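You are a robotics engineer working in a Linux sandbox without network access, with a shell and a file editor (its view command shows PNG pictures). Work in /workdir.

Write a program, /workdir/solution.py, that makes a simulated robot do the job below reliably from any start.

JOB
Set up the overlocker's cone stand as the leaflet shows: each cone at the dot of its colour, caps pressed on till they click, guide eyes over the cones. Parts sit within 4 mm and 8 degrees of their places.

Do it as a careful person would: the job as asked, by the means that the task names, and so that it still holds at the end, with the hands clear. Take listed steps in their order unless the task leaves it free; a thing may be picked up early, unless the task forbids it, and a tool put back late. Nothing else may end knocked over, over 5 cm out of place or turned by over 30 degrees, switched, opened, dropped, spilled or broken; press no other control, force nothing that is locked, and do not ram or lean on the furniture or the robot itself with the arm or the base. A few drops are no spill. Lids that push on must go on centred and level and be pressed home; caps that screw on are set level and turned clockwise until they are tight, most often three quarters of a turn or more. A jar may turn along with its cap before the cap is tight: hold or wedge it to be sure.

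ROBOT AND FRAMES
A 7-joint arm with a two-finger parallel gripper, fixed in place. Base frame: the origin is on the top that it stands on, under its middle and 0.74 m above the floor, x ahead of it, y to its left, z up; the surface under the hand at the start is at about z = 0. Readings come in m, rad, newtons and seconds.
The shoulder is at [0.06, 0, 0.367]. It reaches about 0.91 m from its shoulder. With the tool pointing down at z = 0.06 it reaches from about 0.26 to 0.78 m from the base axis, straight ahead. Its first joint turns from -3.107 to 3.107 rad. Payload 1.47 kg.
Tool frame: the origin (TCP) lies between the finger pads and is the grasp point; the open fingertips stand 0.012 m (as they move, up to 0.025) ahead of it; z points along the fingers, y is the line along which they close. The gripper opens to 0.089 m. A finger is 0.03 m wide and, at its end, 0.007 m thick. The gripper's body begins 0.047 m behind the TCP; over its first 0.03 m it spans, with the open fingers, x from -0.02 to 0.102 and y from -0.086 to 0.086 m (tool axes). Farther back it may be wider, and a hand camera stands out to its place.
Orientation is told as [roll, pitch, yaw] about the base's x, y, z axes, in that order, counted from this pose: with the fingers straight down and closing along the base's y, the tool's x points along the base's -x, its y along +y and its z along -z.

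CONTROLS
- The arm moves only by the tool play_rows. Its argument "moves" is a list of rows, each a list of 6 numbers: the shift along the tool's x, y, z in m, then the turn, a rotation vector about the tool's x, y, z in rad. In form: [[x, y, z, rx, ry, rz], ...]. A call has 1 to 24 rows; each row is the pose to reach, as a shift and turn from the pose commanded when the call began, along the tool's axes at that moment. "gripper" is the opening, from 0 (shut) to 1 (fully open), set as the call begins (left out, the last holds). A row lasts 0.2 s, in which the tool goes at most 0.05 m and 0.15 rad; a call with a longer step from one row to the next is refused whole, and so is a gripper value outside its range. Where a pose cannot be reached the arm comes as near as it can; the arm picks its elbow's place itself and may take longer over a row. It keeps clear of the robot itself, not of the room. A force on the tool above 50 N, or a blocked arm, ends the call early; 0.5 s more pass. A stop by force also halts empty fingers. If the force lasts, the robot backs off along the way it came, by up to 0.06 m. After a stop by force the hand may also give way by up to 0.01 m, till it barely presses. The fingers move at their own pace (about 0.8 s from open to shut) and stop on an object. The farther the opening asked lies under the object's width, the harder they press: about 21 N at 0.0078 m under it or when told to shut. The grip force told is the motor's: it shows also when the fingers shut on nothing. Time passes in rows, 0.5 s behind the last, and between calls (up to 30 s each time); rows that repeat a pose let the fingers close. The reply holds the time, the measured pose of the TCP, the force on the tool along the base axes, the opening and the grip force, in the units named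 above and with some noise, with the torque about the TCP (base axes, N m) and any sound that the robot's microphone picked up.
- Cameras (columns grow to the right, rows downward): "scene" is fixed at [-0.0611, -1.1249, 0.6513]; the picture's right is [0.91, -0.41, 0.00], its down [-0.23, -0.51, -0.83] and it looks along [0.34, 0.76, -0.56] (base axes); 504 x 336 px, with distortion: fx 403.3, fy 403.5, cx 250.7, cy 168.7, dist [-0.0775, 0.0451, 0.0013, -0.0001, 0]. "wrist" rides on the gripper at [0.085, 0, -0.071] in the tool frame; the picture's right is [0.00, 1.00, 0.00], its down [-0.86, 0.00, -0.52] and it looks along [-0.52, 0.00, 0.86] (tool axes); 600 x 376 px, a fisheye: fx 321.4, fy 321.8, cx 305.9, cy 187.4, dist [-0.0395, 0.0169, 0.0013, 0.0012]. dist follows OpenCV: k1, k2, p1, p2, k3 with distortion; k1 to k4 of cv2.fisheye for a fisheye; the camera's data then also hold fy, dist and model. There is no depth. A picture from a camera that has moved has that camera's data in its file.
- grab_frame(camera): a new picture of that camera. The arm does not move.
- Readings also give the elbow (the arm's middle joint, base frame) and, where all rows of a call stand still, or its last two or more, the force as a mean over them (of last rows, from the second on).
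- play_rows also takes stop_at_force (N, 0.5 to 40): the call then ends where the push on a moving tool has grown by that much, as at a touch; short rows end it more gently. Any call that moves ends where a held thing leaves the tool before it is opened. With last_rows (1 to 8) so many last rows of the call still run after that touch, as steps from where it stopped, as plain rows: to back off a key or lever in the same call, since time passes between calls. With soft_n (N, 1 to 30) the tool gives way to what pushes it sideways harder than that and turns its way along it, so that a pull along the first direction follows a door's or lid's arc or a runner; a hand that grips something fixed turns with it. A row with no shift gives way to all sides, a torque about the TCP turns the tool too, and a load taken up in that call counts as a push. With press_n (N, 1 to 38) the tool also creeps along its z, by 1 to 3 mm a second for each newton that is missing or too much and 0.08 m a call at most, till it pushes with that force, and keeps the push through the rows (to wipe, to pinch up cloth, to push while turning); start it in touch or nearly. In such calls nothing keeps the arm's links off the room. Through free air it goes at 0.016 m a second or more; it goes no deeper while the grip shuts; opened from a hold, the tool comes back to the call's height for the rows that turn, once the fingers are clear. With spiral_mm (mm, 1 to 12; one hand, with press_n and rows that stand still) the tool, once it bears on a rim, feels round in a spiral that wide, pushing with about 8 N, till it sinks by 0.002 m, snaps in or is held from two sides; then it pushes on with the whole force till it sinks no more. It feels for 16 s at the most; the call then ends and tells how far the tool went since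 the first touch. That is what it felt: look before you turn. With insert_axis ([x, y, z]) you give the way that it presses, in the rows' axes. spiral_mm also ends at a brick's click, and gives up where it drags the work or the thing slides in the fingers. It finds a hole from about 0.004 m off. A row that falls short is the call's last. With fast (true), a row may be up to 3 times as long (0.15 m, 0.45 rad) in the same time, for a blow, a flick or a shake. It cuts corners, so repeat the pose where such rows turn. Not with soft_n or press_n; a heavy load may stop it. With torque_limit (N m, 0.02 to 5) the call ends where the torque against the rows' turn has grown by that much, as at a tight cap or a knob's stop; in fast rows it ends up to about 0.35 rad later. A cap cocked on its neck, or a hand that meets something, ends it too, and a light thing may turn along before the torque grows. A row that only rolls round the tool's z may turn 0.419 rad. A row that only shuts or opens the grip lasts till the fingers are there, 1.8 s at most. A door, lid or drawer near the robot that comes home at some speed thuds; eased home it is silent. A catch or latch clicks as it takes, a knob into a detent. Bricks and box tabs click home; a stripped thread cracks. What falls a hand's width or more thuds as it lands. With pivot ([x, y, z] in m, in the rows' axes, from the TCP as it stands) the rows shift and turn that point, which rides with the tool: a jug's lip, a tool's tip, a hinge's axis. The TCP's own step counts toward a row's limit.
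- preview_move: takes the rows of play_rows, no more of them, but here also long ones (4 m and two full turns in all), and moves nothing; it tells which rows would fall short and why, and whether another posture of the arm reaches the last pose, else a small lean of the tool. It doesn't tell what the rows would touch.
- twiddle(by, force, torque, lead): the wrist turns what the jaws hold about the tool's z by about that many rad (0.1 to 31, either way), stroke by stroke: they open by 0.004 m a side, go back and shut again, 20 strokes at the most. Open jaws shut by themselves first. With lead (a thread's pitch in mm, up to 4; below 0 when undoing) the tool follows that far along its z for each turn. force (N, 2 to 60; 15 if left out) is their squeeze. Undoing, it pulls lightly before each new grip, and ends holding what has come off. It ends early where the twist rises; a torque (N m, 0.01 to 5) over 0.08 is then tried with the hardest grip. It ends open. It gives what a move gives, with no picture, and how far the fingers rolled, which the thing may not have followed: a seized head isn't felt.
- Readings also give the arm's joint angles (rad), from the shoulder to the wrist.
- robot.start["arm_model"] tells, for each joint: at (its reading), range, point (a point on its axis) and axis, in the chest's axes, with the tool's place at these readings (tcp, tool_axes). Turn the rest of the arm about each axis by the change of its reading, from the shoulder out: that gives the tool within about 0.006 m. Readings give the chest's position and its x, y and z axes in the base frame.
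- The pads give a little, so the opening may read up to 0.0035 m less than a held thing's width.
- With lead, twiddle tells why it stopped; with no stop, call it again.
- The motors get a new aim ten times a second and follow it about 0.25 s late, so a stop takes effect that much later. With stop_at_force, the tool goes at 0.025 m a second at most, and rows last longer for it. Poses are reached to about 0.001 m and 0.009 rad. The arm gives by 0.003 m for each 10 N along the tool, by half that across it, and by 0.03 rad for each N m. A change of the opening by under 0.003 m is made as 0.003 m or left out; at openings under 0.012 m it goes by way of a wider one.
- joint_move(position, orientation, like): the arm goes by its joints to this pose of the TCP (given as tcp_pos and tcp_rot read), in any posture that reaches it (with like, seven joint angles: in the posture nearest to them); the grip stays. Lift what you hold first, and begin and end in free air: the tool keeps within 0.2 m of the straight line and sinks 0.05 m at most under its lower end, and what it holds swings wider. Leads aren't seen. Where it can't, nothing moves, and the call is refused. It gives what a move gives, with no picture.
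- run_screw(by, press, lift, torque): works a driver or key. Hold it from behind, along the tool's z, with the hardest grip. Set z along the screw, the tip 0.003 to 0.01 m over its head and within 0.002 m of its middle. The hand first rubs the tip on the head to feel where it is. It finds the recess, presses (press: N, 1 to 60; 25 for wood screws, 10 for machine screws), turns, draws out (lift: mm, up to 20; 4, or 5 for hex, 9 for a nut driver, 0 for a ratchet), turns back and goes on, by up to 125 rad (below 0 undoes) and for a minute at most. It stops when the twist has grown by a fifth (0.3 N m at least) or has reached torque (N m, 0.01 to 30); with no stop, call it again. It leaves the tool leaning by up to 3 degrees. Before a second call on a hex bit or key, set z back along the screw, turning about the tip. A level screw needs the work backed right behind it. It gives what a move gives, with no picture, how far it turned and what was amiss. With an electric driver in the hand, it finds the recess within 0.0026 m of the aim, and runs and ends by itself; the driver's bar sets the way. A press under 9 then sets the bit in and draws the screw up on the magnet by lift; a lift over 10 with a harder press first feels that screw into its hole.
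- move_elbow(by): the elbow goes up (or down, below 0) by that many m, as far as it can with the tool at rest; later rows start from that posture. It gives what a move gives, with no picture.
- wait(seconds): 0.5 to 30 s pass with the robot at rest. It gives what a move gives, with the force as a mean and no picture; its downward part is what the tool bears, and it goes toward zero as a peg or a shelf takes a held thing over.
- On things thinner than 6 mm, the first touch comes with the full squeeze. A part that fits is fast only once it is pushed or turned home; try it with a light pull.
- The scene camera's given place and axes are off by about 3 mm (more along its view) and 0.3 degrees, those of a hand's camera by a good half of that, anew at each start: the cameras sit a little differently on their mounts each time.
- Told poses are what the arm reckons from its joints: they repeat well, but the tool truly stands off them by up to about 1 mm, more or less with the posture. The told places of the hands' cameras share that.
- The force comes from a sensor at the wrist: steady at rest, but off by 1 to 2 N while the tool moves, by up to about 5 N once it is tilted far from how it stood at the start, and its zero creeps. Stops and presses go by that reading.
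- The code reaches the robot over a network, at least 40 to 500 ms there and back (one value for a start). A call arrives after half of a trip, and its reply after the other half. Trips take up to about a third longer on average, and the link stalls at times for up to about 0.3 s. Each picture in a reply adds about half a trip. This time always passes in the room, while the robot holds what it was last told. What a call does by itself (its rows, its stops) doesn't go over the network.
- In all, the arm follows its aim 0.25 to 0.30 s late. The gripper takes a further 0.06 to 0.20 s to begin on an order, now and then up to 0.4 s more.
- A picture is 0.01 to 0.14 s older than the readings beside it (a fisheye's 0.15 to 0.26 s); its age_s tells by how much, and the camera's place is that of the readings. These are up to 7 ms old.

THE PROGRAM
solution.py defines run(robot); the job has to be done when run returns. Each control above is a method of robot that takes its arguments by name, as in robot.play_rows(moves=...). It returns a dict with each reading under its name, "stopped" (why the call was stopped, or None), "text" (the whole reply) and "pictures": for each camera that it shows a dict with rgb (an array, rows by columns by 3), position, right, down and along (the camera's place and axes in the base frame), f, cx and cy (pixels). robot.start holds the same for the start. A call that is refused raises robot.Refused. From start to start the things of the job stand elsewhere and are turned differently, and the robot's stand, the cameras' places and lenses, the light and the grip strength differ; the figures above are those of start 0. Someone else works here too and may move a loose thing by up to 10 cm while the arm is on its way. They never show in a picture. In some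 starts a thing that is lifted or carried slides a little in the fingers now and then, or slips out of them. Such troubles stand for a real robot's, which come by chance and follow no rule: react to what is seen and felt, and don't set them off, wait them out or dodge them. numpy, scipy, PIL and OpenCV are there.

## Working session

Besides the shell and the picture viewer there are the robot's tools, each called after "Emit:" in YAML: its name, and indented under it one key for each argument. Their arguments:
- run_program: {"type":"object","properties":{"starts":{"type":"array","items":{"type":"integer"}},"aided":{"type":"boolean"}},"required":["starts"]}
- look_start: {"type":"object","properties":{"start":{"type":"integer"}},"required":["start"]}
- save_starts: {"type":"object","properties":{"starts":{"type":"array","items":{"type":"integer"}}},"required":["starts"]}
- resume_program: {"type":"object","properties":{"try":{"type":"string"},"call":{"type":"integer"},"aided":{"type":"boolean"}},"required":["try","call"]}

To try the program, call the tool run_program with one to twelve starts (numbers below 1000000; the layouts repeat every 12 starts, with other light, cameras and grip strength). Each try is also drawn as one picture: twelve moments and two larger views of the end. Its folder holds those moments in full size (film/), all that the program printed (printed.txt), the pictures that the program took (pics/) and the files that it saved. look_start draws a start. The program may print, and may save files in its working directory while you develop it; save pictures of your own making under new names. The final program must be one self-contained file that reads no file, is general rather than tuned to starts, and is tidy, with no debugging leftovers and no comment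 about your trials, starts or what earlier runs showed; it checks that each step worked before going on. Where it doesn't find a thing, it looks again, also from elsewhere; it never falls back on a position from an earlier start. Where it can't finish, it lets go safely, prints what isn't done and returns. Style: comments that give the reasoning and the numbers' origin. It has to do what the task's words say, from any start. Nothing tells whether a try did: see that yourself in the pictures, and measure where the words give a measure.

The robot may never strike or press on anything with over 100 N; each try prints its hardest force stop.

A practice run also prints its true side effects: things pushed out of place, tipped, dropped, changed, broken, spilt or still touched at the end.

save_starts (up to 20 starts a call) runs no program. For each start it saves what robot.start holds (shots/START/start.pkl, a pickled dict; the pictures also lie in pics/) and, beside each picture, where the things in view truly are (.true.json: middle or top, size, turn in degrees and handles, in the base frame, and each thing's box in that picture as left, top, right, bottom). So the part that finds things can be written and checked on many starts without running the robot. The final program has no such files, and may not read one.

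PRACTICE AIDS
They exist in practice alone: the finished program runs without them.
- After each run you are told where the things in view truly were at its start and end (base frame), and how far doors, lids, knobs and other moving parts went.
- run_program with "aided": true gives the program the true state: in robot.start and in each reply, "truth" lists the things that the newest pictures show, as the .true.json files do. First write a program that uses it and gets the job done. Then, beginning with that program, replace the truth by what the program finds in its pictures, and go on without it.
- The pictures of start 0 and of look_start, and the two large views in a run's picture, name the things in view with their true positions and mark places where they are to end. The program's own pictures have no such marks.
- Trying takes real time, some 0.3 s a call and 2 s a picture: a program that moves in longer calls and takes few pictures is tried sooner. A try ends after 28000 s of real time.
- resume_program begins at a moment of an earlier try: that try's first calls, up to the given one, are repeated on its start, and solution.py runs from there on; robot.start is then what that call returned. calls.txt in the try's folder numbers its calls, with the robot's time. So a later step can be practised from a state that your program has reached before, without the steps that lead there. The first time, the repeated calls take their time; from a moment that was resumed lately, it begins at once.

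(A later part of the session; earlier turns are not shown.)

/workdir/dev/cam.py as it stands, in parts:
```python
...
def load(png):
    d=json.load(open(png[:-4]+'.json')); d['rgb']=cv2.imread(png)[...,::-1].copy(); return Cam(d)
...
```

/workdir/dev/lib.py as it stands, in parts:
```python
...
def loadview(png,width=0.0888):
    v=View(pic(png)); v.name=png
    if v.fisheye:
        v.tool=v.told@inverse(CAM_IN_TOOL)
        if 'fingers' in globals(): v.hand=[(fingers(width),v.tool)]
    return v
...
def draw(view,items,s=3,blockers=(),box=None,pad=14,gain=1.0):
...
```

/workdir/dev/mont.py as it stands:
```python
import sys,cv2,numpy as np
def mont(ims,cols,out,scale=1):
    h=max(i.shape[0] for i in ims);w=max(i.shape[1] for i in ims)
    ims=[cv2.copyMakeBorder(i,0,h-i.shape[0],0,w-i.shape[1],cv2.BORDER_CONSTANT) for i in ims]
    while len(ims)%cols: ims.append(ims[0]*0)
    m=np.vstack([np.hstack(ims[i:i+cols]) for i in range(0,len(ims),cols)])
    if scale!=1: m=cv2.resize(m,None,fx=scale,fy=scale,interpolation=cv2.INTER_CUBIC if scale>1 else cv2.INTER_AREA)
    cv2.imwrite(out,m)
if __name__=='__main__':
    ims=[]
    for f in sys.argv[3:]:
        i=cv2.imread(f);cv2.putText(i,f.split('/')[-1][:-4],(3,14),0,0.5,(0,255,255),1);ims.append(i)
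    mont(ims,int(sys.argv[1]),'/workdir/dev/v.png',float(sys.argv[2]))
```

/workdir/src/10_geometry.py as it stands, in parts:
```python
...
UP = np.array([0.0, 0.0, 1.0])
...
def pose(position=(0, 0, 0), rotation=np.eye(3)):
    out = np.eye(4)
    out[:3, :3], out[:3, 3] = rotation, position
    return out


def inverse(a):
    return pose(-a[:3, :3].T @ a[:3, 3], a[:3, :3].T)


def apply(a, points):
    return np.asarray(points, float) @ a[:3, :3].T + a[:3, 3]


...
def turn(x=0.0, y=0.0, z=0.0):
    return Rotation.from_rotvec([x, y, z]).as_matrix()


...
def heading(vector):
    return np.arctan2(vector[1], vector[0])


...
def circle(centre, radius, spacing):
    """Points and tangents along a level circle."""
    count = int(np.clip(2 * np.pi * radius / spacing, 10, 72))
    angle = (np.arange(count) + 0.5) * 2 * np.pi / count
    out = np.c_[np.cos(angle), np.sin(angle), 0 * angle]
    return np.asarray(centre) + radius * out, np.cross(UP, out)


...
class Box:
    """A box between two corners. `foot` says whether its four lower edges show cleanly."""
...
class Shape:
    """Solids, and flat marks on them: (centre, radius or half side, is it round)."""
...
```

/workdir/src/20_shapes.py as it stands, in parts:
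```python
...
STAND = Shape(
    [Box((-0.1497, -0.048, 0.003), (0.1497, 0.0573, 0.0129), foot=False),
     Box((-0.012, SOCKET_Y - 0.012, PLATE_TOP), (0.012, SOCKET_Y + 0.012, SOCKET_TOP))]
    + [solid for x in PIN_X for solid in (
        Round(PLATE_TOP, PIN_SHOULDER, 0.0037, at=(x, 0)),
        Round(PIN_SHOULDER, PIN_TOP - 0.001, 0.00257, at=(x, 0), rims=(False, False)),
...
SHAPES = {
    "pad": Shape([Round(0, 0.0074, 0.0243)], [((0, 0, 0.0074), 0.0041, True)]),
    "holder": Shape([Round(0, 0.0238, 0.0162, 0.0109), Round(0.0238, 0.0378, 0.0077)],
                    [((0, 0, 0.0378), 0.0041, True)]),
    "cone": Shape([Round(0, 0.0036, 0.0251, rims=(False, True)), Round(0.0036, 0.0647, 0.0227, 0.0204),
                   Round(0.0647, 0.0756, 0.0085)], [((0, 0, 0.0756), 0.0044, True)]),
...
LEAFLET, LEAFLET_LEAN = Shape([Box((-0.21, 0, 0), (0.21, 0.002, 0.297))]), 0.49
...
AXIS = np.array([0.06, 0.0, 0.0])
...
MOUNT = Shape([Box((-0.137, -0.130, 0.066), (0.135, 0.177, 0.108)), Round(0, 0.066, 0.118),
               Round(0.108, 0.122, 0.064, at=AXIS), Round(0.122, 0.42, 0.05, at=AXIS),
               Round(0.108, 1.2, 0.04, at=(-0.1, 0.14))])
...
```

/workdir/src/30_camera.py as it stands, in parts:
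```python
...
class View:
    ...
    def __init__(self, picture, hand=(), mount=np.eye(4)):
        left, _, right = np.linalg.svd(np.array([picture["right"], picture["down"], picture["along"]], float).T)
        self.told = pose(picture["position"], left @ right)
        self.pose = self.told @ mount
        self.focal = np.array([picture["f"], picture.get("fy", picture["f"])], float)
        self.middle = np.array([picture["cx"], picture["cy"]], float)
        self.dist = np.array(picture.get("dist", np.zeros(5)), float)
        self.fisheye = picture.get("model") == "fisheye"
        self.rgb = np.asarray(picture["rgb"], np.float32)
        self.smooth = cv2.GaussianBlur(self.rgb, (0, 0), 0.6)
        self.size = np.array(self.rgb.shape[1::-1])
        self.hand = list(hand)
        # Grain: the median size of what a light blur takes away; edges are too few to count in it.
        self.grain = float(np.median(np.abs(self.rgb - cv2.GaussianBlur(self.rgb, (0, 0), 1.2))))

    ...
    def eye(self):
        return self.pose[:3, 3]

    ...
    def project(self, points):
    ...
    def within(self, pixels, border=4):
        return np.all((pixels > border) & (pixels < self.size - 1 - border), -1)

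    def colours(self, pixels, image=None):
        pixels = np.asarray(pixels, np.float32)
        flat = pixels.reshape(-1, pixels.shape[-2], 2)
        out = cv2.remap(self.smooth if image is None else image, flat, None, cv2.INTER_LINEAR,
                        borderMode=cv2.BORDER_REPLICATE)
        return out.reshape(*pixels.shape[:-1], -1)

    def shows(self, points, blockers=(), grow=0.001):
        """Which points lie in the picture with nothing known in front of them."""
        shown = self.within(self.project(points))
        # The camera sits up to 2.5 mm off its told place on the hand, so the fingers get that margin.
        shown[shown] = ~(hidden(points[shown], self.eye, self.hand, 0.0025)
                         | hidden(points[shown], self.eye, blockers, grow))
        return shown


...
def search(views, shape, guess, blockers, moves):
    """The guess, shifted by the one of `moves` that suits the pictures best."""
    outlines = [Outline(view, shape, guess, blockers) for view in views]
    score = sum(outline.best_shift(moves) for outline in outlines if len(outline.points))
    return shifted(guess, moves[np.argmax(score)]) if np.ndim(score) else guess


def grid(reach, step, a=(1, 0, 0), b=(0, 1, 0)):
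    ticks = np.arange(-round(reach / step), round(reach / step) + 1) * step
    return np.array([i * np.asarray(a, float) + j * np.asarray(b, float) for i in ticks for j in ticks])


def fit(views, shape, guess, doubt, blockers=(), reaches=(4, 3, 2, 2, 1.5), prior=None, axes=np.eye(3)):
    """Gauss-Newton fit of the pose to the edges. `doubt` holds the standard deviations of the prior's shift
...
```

View /workdir/dev/v.png

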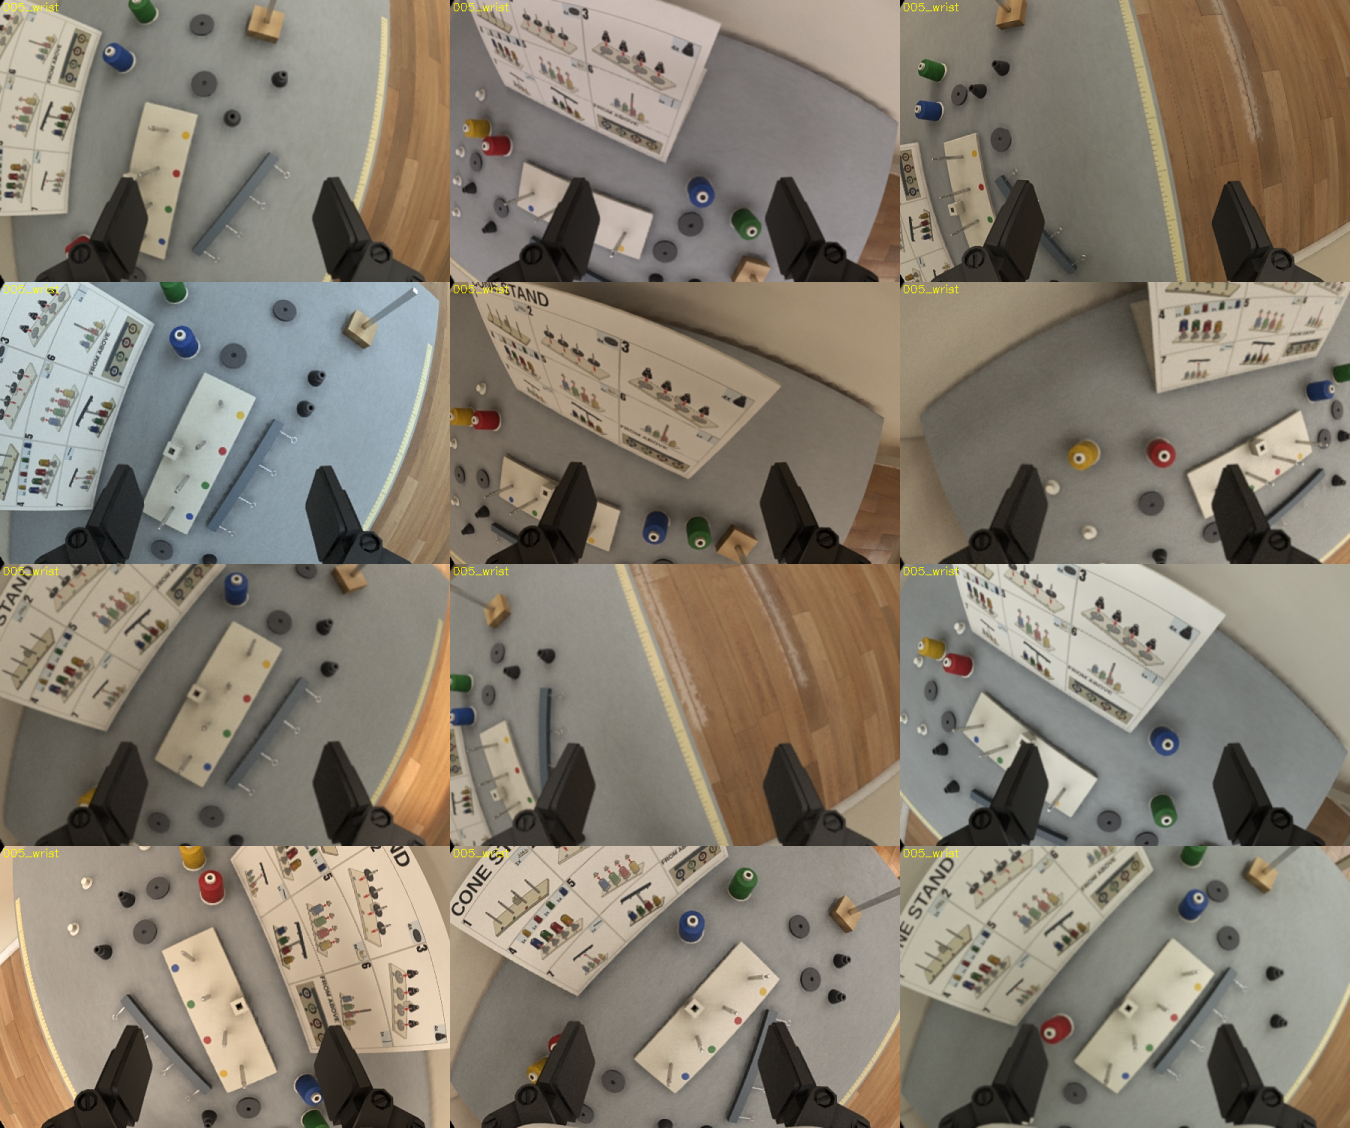

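```bash
cd /workdir && cat > dev/data.py <<'EOF'
from lib import *
NAME={'felt pad':'pad','cone holder':'holder','thread cone':'cone','cone cap':'cap','mast':'mast','thread guide bar':'bar'}
def truth(k):
    out={}
    for c in('scene','wrist'):
        for t in json.load(open('/workdir/shots/%d/pics/000_%s.true.json'%(k,c)))['things']:
            out[tuple(t['centre'])]=(NAME[t['name']],np.array(t['centre']),np.radians(t['yaw']))
    return list(out.values())
def views(k,cam='wrist'): return [loadview(f) for f in sorted(glob.glob('/workdir/runs/007_start%d/pics/*_%s.png'%(k,cam)))]
EOF
cat > dev/colours.py <<'EOF'
from data import *
res={}
for k in range(12):
    T=truth(k)
    cones=[t for t in T if t[0]=='cone']
    for v in views(k)[1:]+views(k,'scene')[:1]:
        L=np.log(v.smooth+6)
        for kind,c,yaw in T:
            c=c.copy(); name=kind
            if kind=='mast': name='block'; c[2]=0.03; ri,ro=0.018,0.055
            elif kind=='pad': c[2]=0.0074; ri,ro=0.015,0.033
            elif kind=='holder': c[2]=0.014; ri,ro=0.007,0.026
            elif kind=='cap': c[2]=0.006; ri,ro=0.008,0.023
            elif kind=='cone': c[2]=0.035; ri,ro=0.015,0.04
            if kind=='bar':
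                R=turn(z=yaw); c=c+R@[0,0.0195,0]; c[2]=0.012
                a=np.array([[x,0,0] for x in np.linspace(-.1,.1,6)]*2); b=a+np.repeat([[0,.025,0],[0,-.025,0]],6,0)
                a,b=c+a@R.T,c+b@R.T
            else:
                o=circle((0,0,0),1,0.5)[0]; a,b=c+ri*o,c+ro*o
            if not(v.shows(np.vstack([a,b]),[(MOUNT,np.eye(4))]).all()): continue
            if v.fisheye and np.linalg.norm(c-v.eye)>0.55: continue
            d=np.median(v.colours(v.project(a),L)-v.colours(v.project(b),L),0)
            f=np.array([d.mean(),d[0]-d[1],d[2]-d[1]])
            if kind=='cone': name='cone_'+('red' if f[1]>.7 else 'blue' if f[2]>0.2 else 'yellow' if f[1]>0 else 'green')
            res.setdefault((name,v.fisheye),[]).append(f)
for n,f in sorted(res.items()):
    f=np.array(f); print(n,len(f),'med',np.median(f,0).round(2),'p3',np.percentile(f,3,0).round(2),'p97',np.percentile(f,97,0).round(2))
EOF
cd dev && python3 colours.py
```

```text
('bar', False) 12 med [-0.27 -0.07  0.07] p3 [-0.59 -0.09  0.04] p97 [-0.13 -0.04  0.09]
('bar', True) 26 med [-0.1  -0.05  0.06] p3 [-0.17 -0.08  0.05] p97 [ 0.   -0.04  0.07]
('block', False) 9 med [ 0.02  0.19 -0.3 ] p3 [-0.07  0.14 -0.35] p97 [ 0.07  0.22 -0.21]
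('block', True) 15 med [ 0.01  0.18 -0.26] p3 [-0.05  0.16 -0.29] p97 [ 0.09  0.2  -0.23]
('cap', False) 18 med [ 0.25  0.01 -0.02] p3 [-0.03 -0.   -0.05] p97 [ 0.37  0.03 -0.  ]
('cap', True) 43 med [ 0.39  0.03 -0.04] p3 [ 0.21  0.01 -0.06] p97 [ 0.51  0.05 -0.03]
('cone_blue', False) 12 med [-0.56 -0.29  0.42] p3 [-0.75 -0.38  0.28] p97 [-0.39 -0.12  0.59]
('cone_blue', True) 24 med [-0.55 -0.3   0.51] p3 [-0.69 -0.36  0.43] p97 [-0.41 -0.21  0.54]
('cone_green', False) 12 med [-0.62 -0.47 -0.45] p3 [-0.77 -0.59 -0.6 ] p97 [-0.43 -0.21 -0.23]
('cone_green', True) 17 med [-0.62 -0.5  -0.55] p3 [-0.83 -0.55 -0.58] p97 [-0.53 -0.45 -0.48]
('cone_red', False) 9 med [-0.6   0.92  0.03] p3 [-0.85  0.76 -0.01] p97 [-0.41  1.15  0.12]
('cone_red', True) 22 med [-0.6   1.05  0.03] p3 [-0.82  0.89 -0.03] p97 [-0.52  1.12  0.06]
('cone_yellow', False) 15 med [-0.21  0.14 -0.73] p3 [-0.46  0.06 -1.06] p97 [-0.05  0.63  0.03]
('cone_yellow', True) 22 med [-0.17  0.22 -1.06] p3 [-0.28  0.18 -1.19] p97 [-0.09  0.24 -0.96]
('holder', False) 46 med [-0.83  0.02  0.01] p3 [-1.08 -0.01 -0.02] p97 [-0.33  0.04  0.03]
('holder', True) 100 med [-0.9   0.02  0.  ] p3 [-1.26  0.   -0.03] p97 [-0.61  0.05  0.03]
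('pad', False) 48 med [-0.37  0.02  0.01] p3 [-0.43  0.   -0.01] p97 [-0.14  0.03  0.03]
('pad', True) 115 med [-0.48  0.03  0.02] p3 [-0.54  0.01  0.01] p97 [-0.41  0.04  0.03]
```

```bash
cd /workdir && python3 - <<'EOF'
import re
p='src/30_camera.py'; s=open(p).read()
s=s.replace("""        self.size = np.array(self.rgb.shape[1::-1])
""","""        # Brightness, red against green and blue against green, as logarithms: the difference between two
        # neighbouring places then depends neither on the light nor on the camera's colour cast.
        self.tones = np.log(self.smooth + 6) @ np.float32([[1 / 3, 1, 0], [1 / 3, -1, -1], [1 / 3, 0, 1]])
        self.size = np.array(self.rgb.shape[1::-1])
""")
s=s.replace("""    def shows(self, points, blockers=(), grow=0.001):""","""    def tone(self, points):
        return self.colours(self.project(points), self.tones)

    def shows(self, points, blockers=(), grow=0.001):""")
open(p,'w').write(s)
EOF
cat > src/35_spotting.py <<'EOF'
# ---------------------------------------------------------------- spotting things on the table

class Look:
    """How a thing stands out from the table: pairs of points on it and beside it (its own x and y, at the
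    height `level`), and the step in tone between them with its tolerance. With no step, any strong colour."""

    def __init__(self, level, inner, outer, step=None, tolerance=None, yaws=(0.0,)):
        self.level, self.inner, self.outer = level, np.array(inner, float), np.array(outer, float)
        self.step, self.tolerance, self.yaws = step, tolerance, yaws

    @classmethod
    def disc(cls, level, inner, outer, *tone):
        spokes = circle((0, 0, 0), 1, 0.5)[0]
        return cls(level, inner * spokes, outer * spokes, *tone)

    @classmethod
    def slab(cls, level, inner, outer, *tone):
        """From the half sizes of a rectangle on the thing and one around it; tried at every 4 degrees."""
        spots = [(x, side, 0) for x in np.linspace(-1, 1, 6) for side in (-1, 1)]
        ends = [(-1, 0, 0), (1, 0, 0)] * 2
        return cls(level, np.multiply(spots + ends, (*inner, 0)),
                   np.vstack([np.multiply(spots, (inner[0], outer[1], 0)), np.multiply(ends, (*outer, 0))]),
                   *tone, np.radians(np.arange(0, 180, 4)))

    def likeness(self, step):
        if self.step is None:
            return np.clip((np.hypot(step[..., 1], step[..., 2]) - 0.3) / 0.2, 0, 1)
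        miss = (step - np.float32(self.step)) / np.float32(self.tolerance)
        return np.exp(-np.einsum("...i,...i", miss, miss))

    def steps(self, view, where, blockers=()):
        """The steps in tone that the view shows round a thing standing at this pose."""
        inner, outer = (apply(where, points + self.level * UP) for points in (self.inner, self.outer))
        shown = view.shows(inner, blockers) & view.shows(outer, blockers)
        return (view.tone(inner) - view.tone(outer))[shown]

    def spot(self, view, middle, reach, cell=0.003, least=0.3):
        """(score, pose) for each place within reach of the middle that looks like the thing."""
        margin = int(np.linalg.norm(self.outer, axis=1).max() / cell) + 2
        ticks = np.arange(-int(reach / cell) - margin, int(reach / cell) + margin + 1) * cell
        places = np.stack(np.meshgrid(middle[0] + ticks, middle[1] + ticks, self.level, indexing="ij"), -1)[:, :, 0]
        pixels = view.project(places)
        tones = view.colours(pixels, view.tones) * view.within(pixels, 0)[..., None]
        count = len(ticks) - 2 * margin

        def moved(by):
            i, j = margin + np.round(by[:2] / cell).astype(int)
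            return tones[i:i + count, j:j + count]

        scores = np.array([np.mean([self.likeness(moved(turn(z=yaw) @ a) - moved(turn(z=yaw) @ b))
                                    for a, b in zip(self.inner, self.outer)], 0) for yaw in self.yaws])
        score = ndimage.gaussian_filter(scores.max(0), 1)
        peaks = np.argwhere((score > least) & (score == ndimage.maximum_filter(score, 9)))
        return [(score[i, j], pose(places[i + margin, j + margin] * [1, 1, 0], turn(z=self.yaws[scores[:, i, j].argmax()])))
                for i, j in peaks]


# The steps are medians over pictures of the kit in varied light; the tolerances cover their scatter.
LOOKS = {
    "stand": Look.slab(0.013, (0.135, 0.04), (0.168, 0.07), (0.36, 0.03, -0.07), (0.25, 0.08, 0.09)),
    "bar": Look.slab(0.012, (0.108, 0), (0.14, 0.024), (-0.18, -0.055, 0.06), (0.3, 0.05, 0.05)),
    "block": Look.disc(0.028, 0.018, 0.055, (0, 0.18, -0.27), (0.35, 0.1, 0.13)),
    "cone": Look.disc(0.035, 0.017, 0.042),
    "pad": Look.disc(0.007, 0.016, 0.033, (-0.46, 0.03, 0.02), (0.2, 0.08, 0.08)),
    "holder": Look.disc(0.014, 0.007, 0.026, (-1.0, 0.02, 0), (0.45, 0.12, 0.12)),
    "cap": Look.disc(0.006, 0.007, 0.022, (0.36, 0.03, -0.04), (0.25, 0.08, 0.08)),
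}


EOF
cat > dev/t_spot.py <<'EOF'
from data import *
SHAPES['stand']=STAND
FLAT=(0.01,0.01,1e-5,1e-5,1e-5,0.1)
stands={}
for k in range(12):
    V=views(k); S=views(k,'scene')[0]; t=time.time()
    out=[]
    for v in (S,V[0]):
        c=sorted(LOOKS['stand'].spot(v,(0.3,0),0.8,0.007),key=lambda x:-x[0])
        out.append([(round(float(s),2),w[:2,3].round(3),round(np.degrees(heading(w[:,0])))) for s,w in c[:3]])
    c=sorted(LOOKS['stand'].spot(S,(0.3,0),0.8,0.007),key=lambda x:-x[0])[0][1]
    fs=[]
    for flip in (0,np.pi):
        g=c@pose((0,0,0),turn(z=flip))@pose((0,-0.0046,0))
        g=search([S],STAND,g,[],grid(0.012,0.002))
        f=fit([S],STAND,g,FLAT); g=search(V[1:],STAND,f.pose,[],grid(0.012,0.002)); f2=fit(V[1:],STAND,g,FLAT)
        fs.append((round(f.support,2),round(f2.support,2),f2))
    b=max(fs,key=lambda x:x[1])[2]; stands[k]=b.pose
    print(k,round(time.time()-t,1),out,[x[:2] for x in fs],b.pose[:3,3],round(np.degrees(heading(b.pose[:,0])),1),np.median(LOOKS['stand'].steps(S,b.pose),0).round(2))
pickle.dump(stands,open('stands.pkl','wb'))
EOF
cd dev && python3 t_spot.py | sed 's/array//g; s/np.float64//g'
```

```text
0 2.4 [[(0.69, ([ 0.3 , -0.35]), 88), (0.49, ([ 0.3  , -0.406]), 92), (0.41, ([ 0.3  , -0.455]), 84)], [(0.76, ([ 0.3 , -0.35]), 92), (0.52, ([ 0.3  , -0.294]), 88), (0.43, ([ 0.3  , -0.462]), 84)]] [((0.6), (0.54)), ((0.92), (0.93))] [ 0.3003 -0.3522 -0.    ] -90.1 [ 0.37  0.05 -0.08]
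1 2.4 [[(0.72, ([0.468, 0.035]), 48), (0.4, ([0.58 , 0.154]), 52), (0.4, ([ 0.356, -0.07 ]), 40)], [(0.75, ([0.461, 0.035]), 48), (0.38, ([ 0.615, -0.119]), 40), (0.36, ([ 0.524, -0.168]), 128)]] [((0.6), (0.36)), ((0.92), (0.75))] [0.4613 0.0341 0.    ] -134.9 [ 0.36  0.04 -0.07]
2 2.5 [[(0.76, ([ 0.538, -0.098]), 132), (0.38, ([ 0.405, -0.007]), 152), (0.38, ([ 0.447, -0.091]), 160)], [(0.62, ([ 0.531, -0.105]), 132), (0.35, ([ 0.454, -0.028]), 132), (0.34, ([ 0.678, -0.119]), 32)]] [((0.6), (0.38)), ((0.94), (0.57))] [ 0.5304 -0.107   0.    ] -45.6 [ 0.28  0.02 -0.06]
3 2.4 [[(0.56, ([ 0.3  , -0.364]), 88), (0.39, ([ 0.524, -0.455]), 88), (0.39, ([ 0.531, -0.392]), 92)], [(0.64, ([ 0.307, -0.35 ]), 88), (0.39, ([ 0.601, -0.616]), 148), (0.37, ([ 0.531, -0.406]), 92)]] [((0.58), (0.34)), ((0.94), (0.58))] [ 0.301  -0.3484 -0.    ] -89.9 [ 0.4   0.03 -0.06]
4 2.7 [[(0.65, ([ 0.3  , -0.343]), 84), (0.39, ([ 0.517, -0.315]), 96), (0.37, ([ 0.3  , -0.455]), 84)], [(0.7, ([ 0.307, -0.35 ]), 92), (0.4, ([ 0.307, -0.462]), 84), (0.38, ([ 0.538, -0.42 ]), 96)]] [((0.53), (0.27)), ((0.95), (0.66))] [ 0.3026 -0.3458  0.    ] -90.2 [ 0.4   0.05 -0.08]
5 2.5 [[(0.7, ([0.468, 0.098]), 44), (0.37, ([-0.071, -0.14 ]), 44), (0.36, ([ 0.433, -0.056]), 100)], [(0.52, ([0.468, 0.105]), 48), (0.36, ([ 0.538, -0.133]), 36), (0.33, ([ 0.524, -0.266]), 144)]] [((0.66), (0.59)), ((0.93), (0.94))] [0.4581 0.1076 0.    ] -135.0 [ 0.13  0.02 -0.04]
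6 2.3 [[(0.73, ([ 0.531, -0.091]), 132), (0.44, ([ 0.608, -0.168]), 128), (0.37, ([0.699, 0.077]), 128)], [(0.69, ([ 0.538, -0.105]), 136), (0.31, ([ 0.664, -0.091]), 52)]] [((0.5), (0.29)), ((0.91), (0.7))] [ 0.5294 -0.1064  0.    ] -45.0 [ 0.26  0.03 -0.06]
7 2.4 [[(0.67, ([ 0.538, -0.098]), 140), (0.37, ([ 0.65 , -0.217]), 136), (0.36, ([ 0.755, -0.042]), 128)], [(0.67, ([ 0.524, -0.098]), 140), (0.37, ([ 0.713, -0.014]), 132), (0.36, ([0.657, 0.056]), 128)]] [((0.52), (0.27)), ((0.9), (0.85))] [ 0.5311 -0.107   0.    ] -44.9 [ 0.29  0.04 -0.08]
8 2.3 [[(0.73, ([ 0.524, -0.098]), 132), (0.36, ([0.636, 0.126]), 132), (0.36, ([ 0.636, -0.217]), 136)], [(0.64, ([ 0.531, -0.105]), 132), (0.37, ([ 0.608, -0.182]), 136), (0.36, ([ 0.685, -0.119]), 32)]] [((0.58), (0.51)), ((0.92), (0.73))] [ 0.5302 -0.105   0.    ] -45.0 [ 0.36  0.04 -0.07]
9 2.4 [[(0.69, ([ 0.44 , -0.196]), 0), (0.46, ([ 0.496, -0.196]), 0), (0.39, ([ 0.552, -0.196]), 176)], [(0.78, ([ 0.454, -0.203]), 0), (0.52, ([ 0.51 , -0.203]), 4), (0.44, ([ 0.349, -0.203]), 4)]] [((0.57), (0.33)), ((0.93), (0.83))] [ 0.45   -0.1991  0.    ] 180.0 [ 0.36  0.05 -0.08]
10 2.4 [[(0.58, ([0.461, 0.182]), 48), (0.41, ([0.538, 0.252]), 48), (0.38, ([0.566, 0.028]), 44)], [(0.77, ([0.461, 0.175]), 48), (0.44, ([0.587, 0.049]), 40), (0.41, ([ 0.587, -0.084]), 132)]] [((0.58), (0.58)), ((0.94), (0.94))] [ 0.4591  0.1756 -0.    ] -135.1 [ 0.42  0.04 -0.09]
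11 2.4 [[(0.69, ([ 0.307, -0.343]), 92), (0.4, ([ 0.3  , -0.448]), 84), (0.36, ([ 0.3  , -0.238]), 88)], [(0.51, ([ 0.3 , -0.35]), 92), (0.36, ([ 0.615, -0.651]), 144), (0.31, ([ 0.545, -0.518]), 88)]] [((0.57), (0.3)), ((0.88), (0.77))] [ 0.3025 -0.349  -0.    ] -90.0 [ 0.38  0.04 -0.07]
```

```bash
cd /workdir && cat > dev/t_leaf.py <<'EOF'
from data import *
stands=pickle.load(open('stands.pkl','rb')); ims=[]
for k in range(12):
    V=views(k); S=views(k,'scene')[0]; t=time.time(); st=stands[k]
    fs=[]
    for yaw in np.arange(-.2,.21,.04):
        g=st@pose((0,0.22,0.002),turn(z=yaw)@turn(x=-LEAFLET_LEAN))
        g=search([S]+V,LEAFLET,g,[],grid(0.12,0.004,st[:3,0],0.7*st[:3,1]))
        f=fit([S]+V,LEAFLET,g,(0.02,0.02,0.002,0.02,1e-5,0.1),axes=st[:3,:3]); fs.append(f)
    fs.sort(key=lambda f:-f.support); f=fs[0]
    l=inverse(st)@f.pose
    print(k,round(time.time()-t,1),[round(x.support,2) for x in fs[:5]],l[:3,3],Rotation.from_matrix(l[:3,:3]).as_euler('ZYX'), 'axis in stand',apply(inverse(st),AXIS))
    if k in(0,1,2,9,11,5): ims+=[draw(S,[(LEAFLET,f.pose)],1),draw(V[0],[(LEAFLET,f.pose)],1)]
mont(ims,4,'v.png',0.7)
EOF
cd dev && python3 t_leaf.py | sed 's/array//g; s/np.float64//g'
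```

```text
0 4.0 [(0.82), (0.82), (0.82), (0.57), (0.49)] [0.0722 0.2143 0.0047] [ 0.0415  0.0001 -0.4922] axis in stand [-0.3519 -0.2407  0.    ]
1 3.8 [(0.65), (0.62), (0.57), (0.46), (0.38)] [-0.0667  0.1779  0.0083] [-0.108  -0.0039 -0.5242] axis in stand [ 0.3073 -0.2604 -0.    ]
2 3.1 [(0.77), (0.71), (0.6), (0.57), (0.54)] [-0.0417  0.1728  0.0004] [ 0.062   0.003  -0.5328] axis in stand [-0.4055 -0.2614 -0.    ]
3 3.8 [(0.7), (0.6), (0.58), (0.49), (0.45)] [0.0363 0.1803 0.0076] [-0.0555 -0.0013 -0.5178] axis in stand [-0.3488 -0.2405  0.    ]
4 3.9 [(0.75), (0.75), (0.64), (0.54), (0.46)] [-0.0101  0.1806  0.007 ] [ 0.0925  0.0029 -0.523 ] axis in stand [-0.3448 -0.2439 -0.    ]
5 4.0 [(0.68), (0.48), (0.46), (0.45), (0.4)] [0.0459 0.1863 0.0061] [-0.1266 -0.0004 -0.4935] axis in stand [ 0.3577 -0.2052 -0.    ]
6 3.8 [(0.65), (0.59), (0.53), (0.48), (0.47)] [0.0686 0.1821 0.0062] [-0.1648 -0.0009 -0.4955] axis in stand [-0.4073 -0.2565 -0.    ]
7 3.6 [(0.62), (0.62), (0.54), (0.5), (0.5)] [0.0486 0.1564 0.0022] [-0.0946 -0.0002 -0.4924] axis in stand [-0.4091 -0.257  -0.    ]
8 2.8 [(0.75), (0.73), (0.6), (0.45), (0.41)] [0.0014 0.1746 0.0096] [-0.1701 -0.0032 -0.5121] axis in stand [-0.4069 -0.258  -0.    ]
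9 4.0 [(0.79), (0.57), (0.51), (0.43), (0.4)] [-0.057   0.1543  0.0072] [ 0.0366  0.0014 -0.5254] axis in stand [ 0.39  -0.199 -0.   ]
10 3.4 [(0.79), (0.69), (0.55), (0.54), (0.45)] [-0.0632  0.1396  0.0063] [-0.0366 -0.0014 -0.5266] axis in stand [ 0.4067 -0.157   0.    ]
11 3.7 [(0.7), (0.63), (0.63), (0.54), (0.51)] [0.0632 0.2159 0.0012] [-0.1033 -0.0004 -0.4935] axis in stand [-0.349  -0.2424  0.    ]
```

View /workdir/dev/v.png

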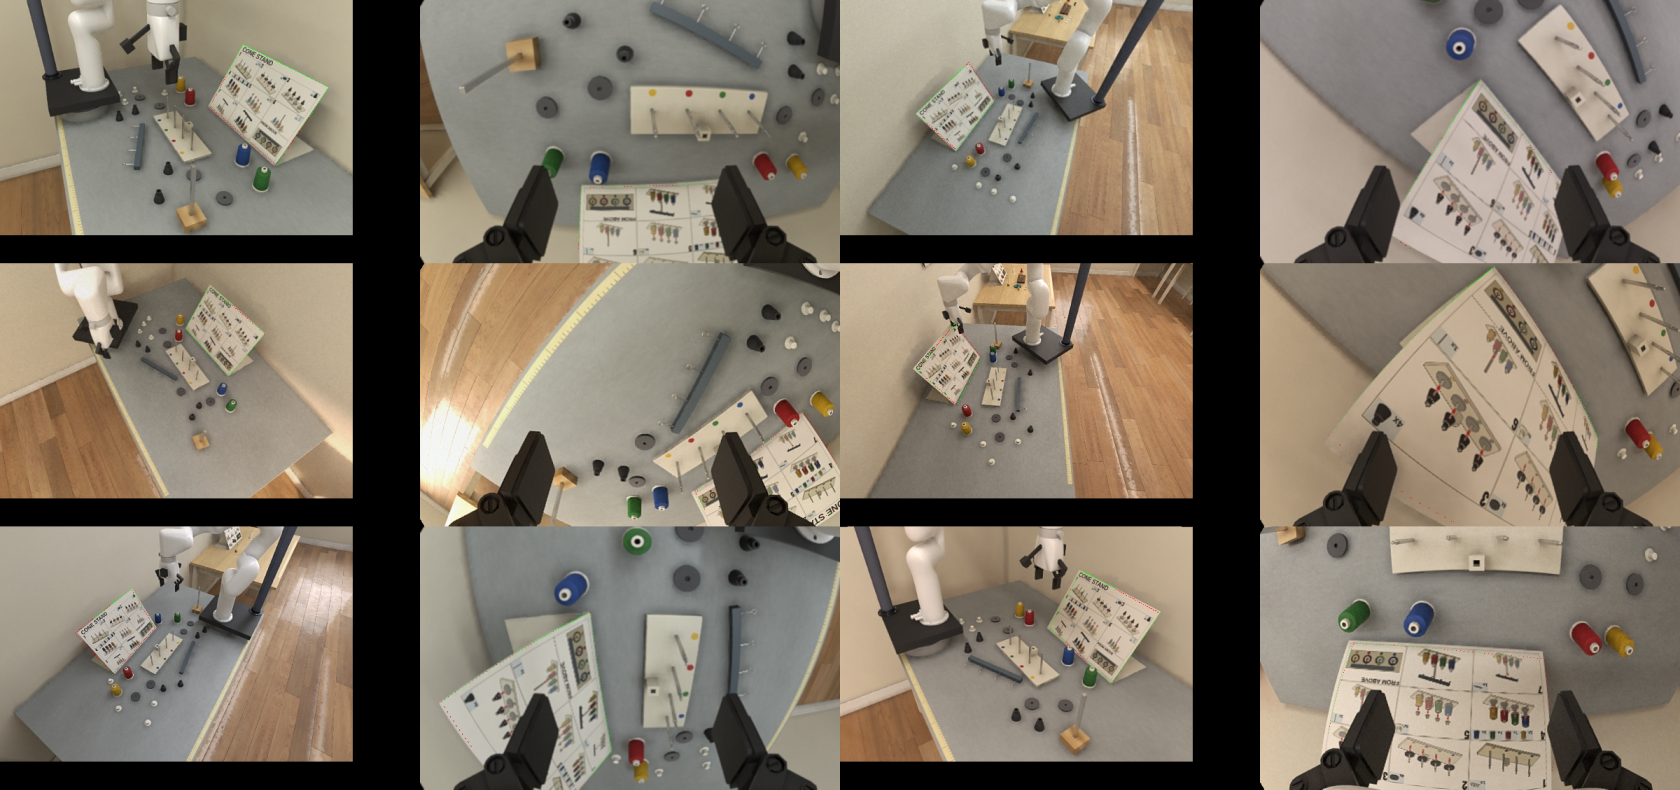

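```bash
cd /workdir && cat > dev/t_leaf2.py <<'EOF'
from data import *
stands=pickle.load(open('stands.pkl','rb'))
G={0:(.0722,.2143,.0415),1:(-.0667,.1779,-.108),2:(-.0417,.1728,.062),3:(.0363,.1803,-.0555),4:(-.01,.1806,.0925),9:(-.057,.1543,.0366),10:(-.063,.14,-.0366)}
VV={k:views(k)+views(k,'scene')[:1] for k in G}
for w,h,lean in [(.42,.297,.52),(.42,.305,.52),(.42,.313,.52),(.43,.305,.52),(.43,.313,.52),(.41,.305,.52),(.42,.305,.5),(.42,.305,.54),(.426,.303,.52)]:
    Sh=Shape([Box((-w/2,0,0),(w/2,0.001,h))]); r=[];z=[]
    for k,(u,v,y) in G.items():
        st=stands[k]; g=st@pose((u,v-.003,0.002),turn(z=y)@turn(x=-lean))
        g=search(VV[k],Sh,g,[],grid(0.012,0.002))
        f=fit(VV[k],Sh,g,(0.02,0.02,0.003,0.001,1e-5,0.1),axes=st[:3,:3],reaches=(6,4,3,2,2)); r.append(f.support); z.append(f.pose[2,3])
    print(w,h,lean,np.round(r,2),np.mean(r).round(3),np.round(z,3))
EOF
cd dev && python3 t_leaf2.py
```

```text
0.42 0.297 0.52 [0.75 0.6  0.74 0.68 0.72 0.76 0.82] 0.725 [ 0.005  0.008 -0.001  0.008  0.007  0.007  0.005]
0.42 0.305 0.52 [0.6  0.43 0.82 0.6  0.69 0.69 0.75] 0.654 [0.    0.005 0.008 0.004 0.001 0.007 0.004]
0.42 0.313 0.52 [0.64 0.52 0.71 0.6  0.65 0.7  0.77] 0.653 [0.004 0.008 0.006 0.004 0.007 0.007 0.004]
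0.43 0.305 0.52 [0.52 0.61 0.63 0.5  0.6  0.62 0.61] 0.583 [-0.005 -0.001 -0.    -0.003  0.     0.003  0.003]
0.43 0.313 0.52 [0.58 0.49 0.58 0.5  0.58 0.6  0.62] 0.564 [0.004 0.005 0.009 0.004 0.007 0.004 0.003]
0.41 0.305 0.52 [0.64 0.5  0.8  0.7  0.68 0.67 0.75] 0.679 [-0.001  0.004 -0.003  0.003  0.001  0.003  0.004]
0.42 0.305 0.5 [0.66 0.44 0.8  0.5  0.56 0.65 0.72] 0.62 [ 0.003  0.005  0.008 -0.003  0.002  0.006  0.001]
0.42 0.305 0.54 [0.67 0.53 0.83 0.62 0.71 0.74 0.7 ] 0.685 [ 0.005 -0.001  0.009  0.005  0.001  0.008  0.008]
0.426 0.303 0.52 [0.7  0.63 0.64 0.51 0.58 0.68 0.7 ] 0.633 [-0.002  0.001  0.002 -0.    -0.002  0.005  0.003]
```

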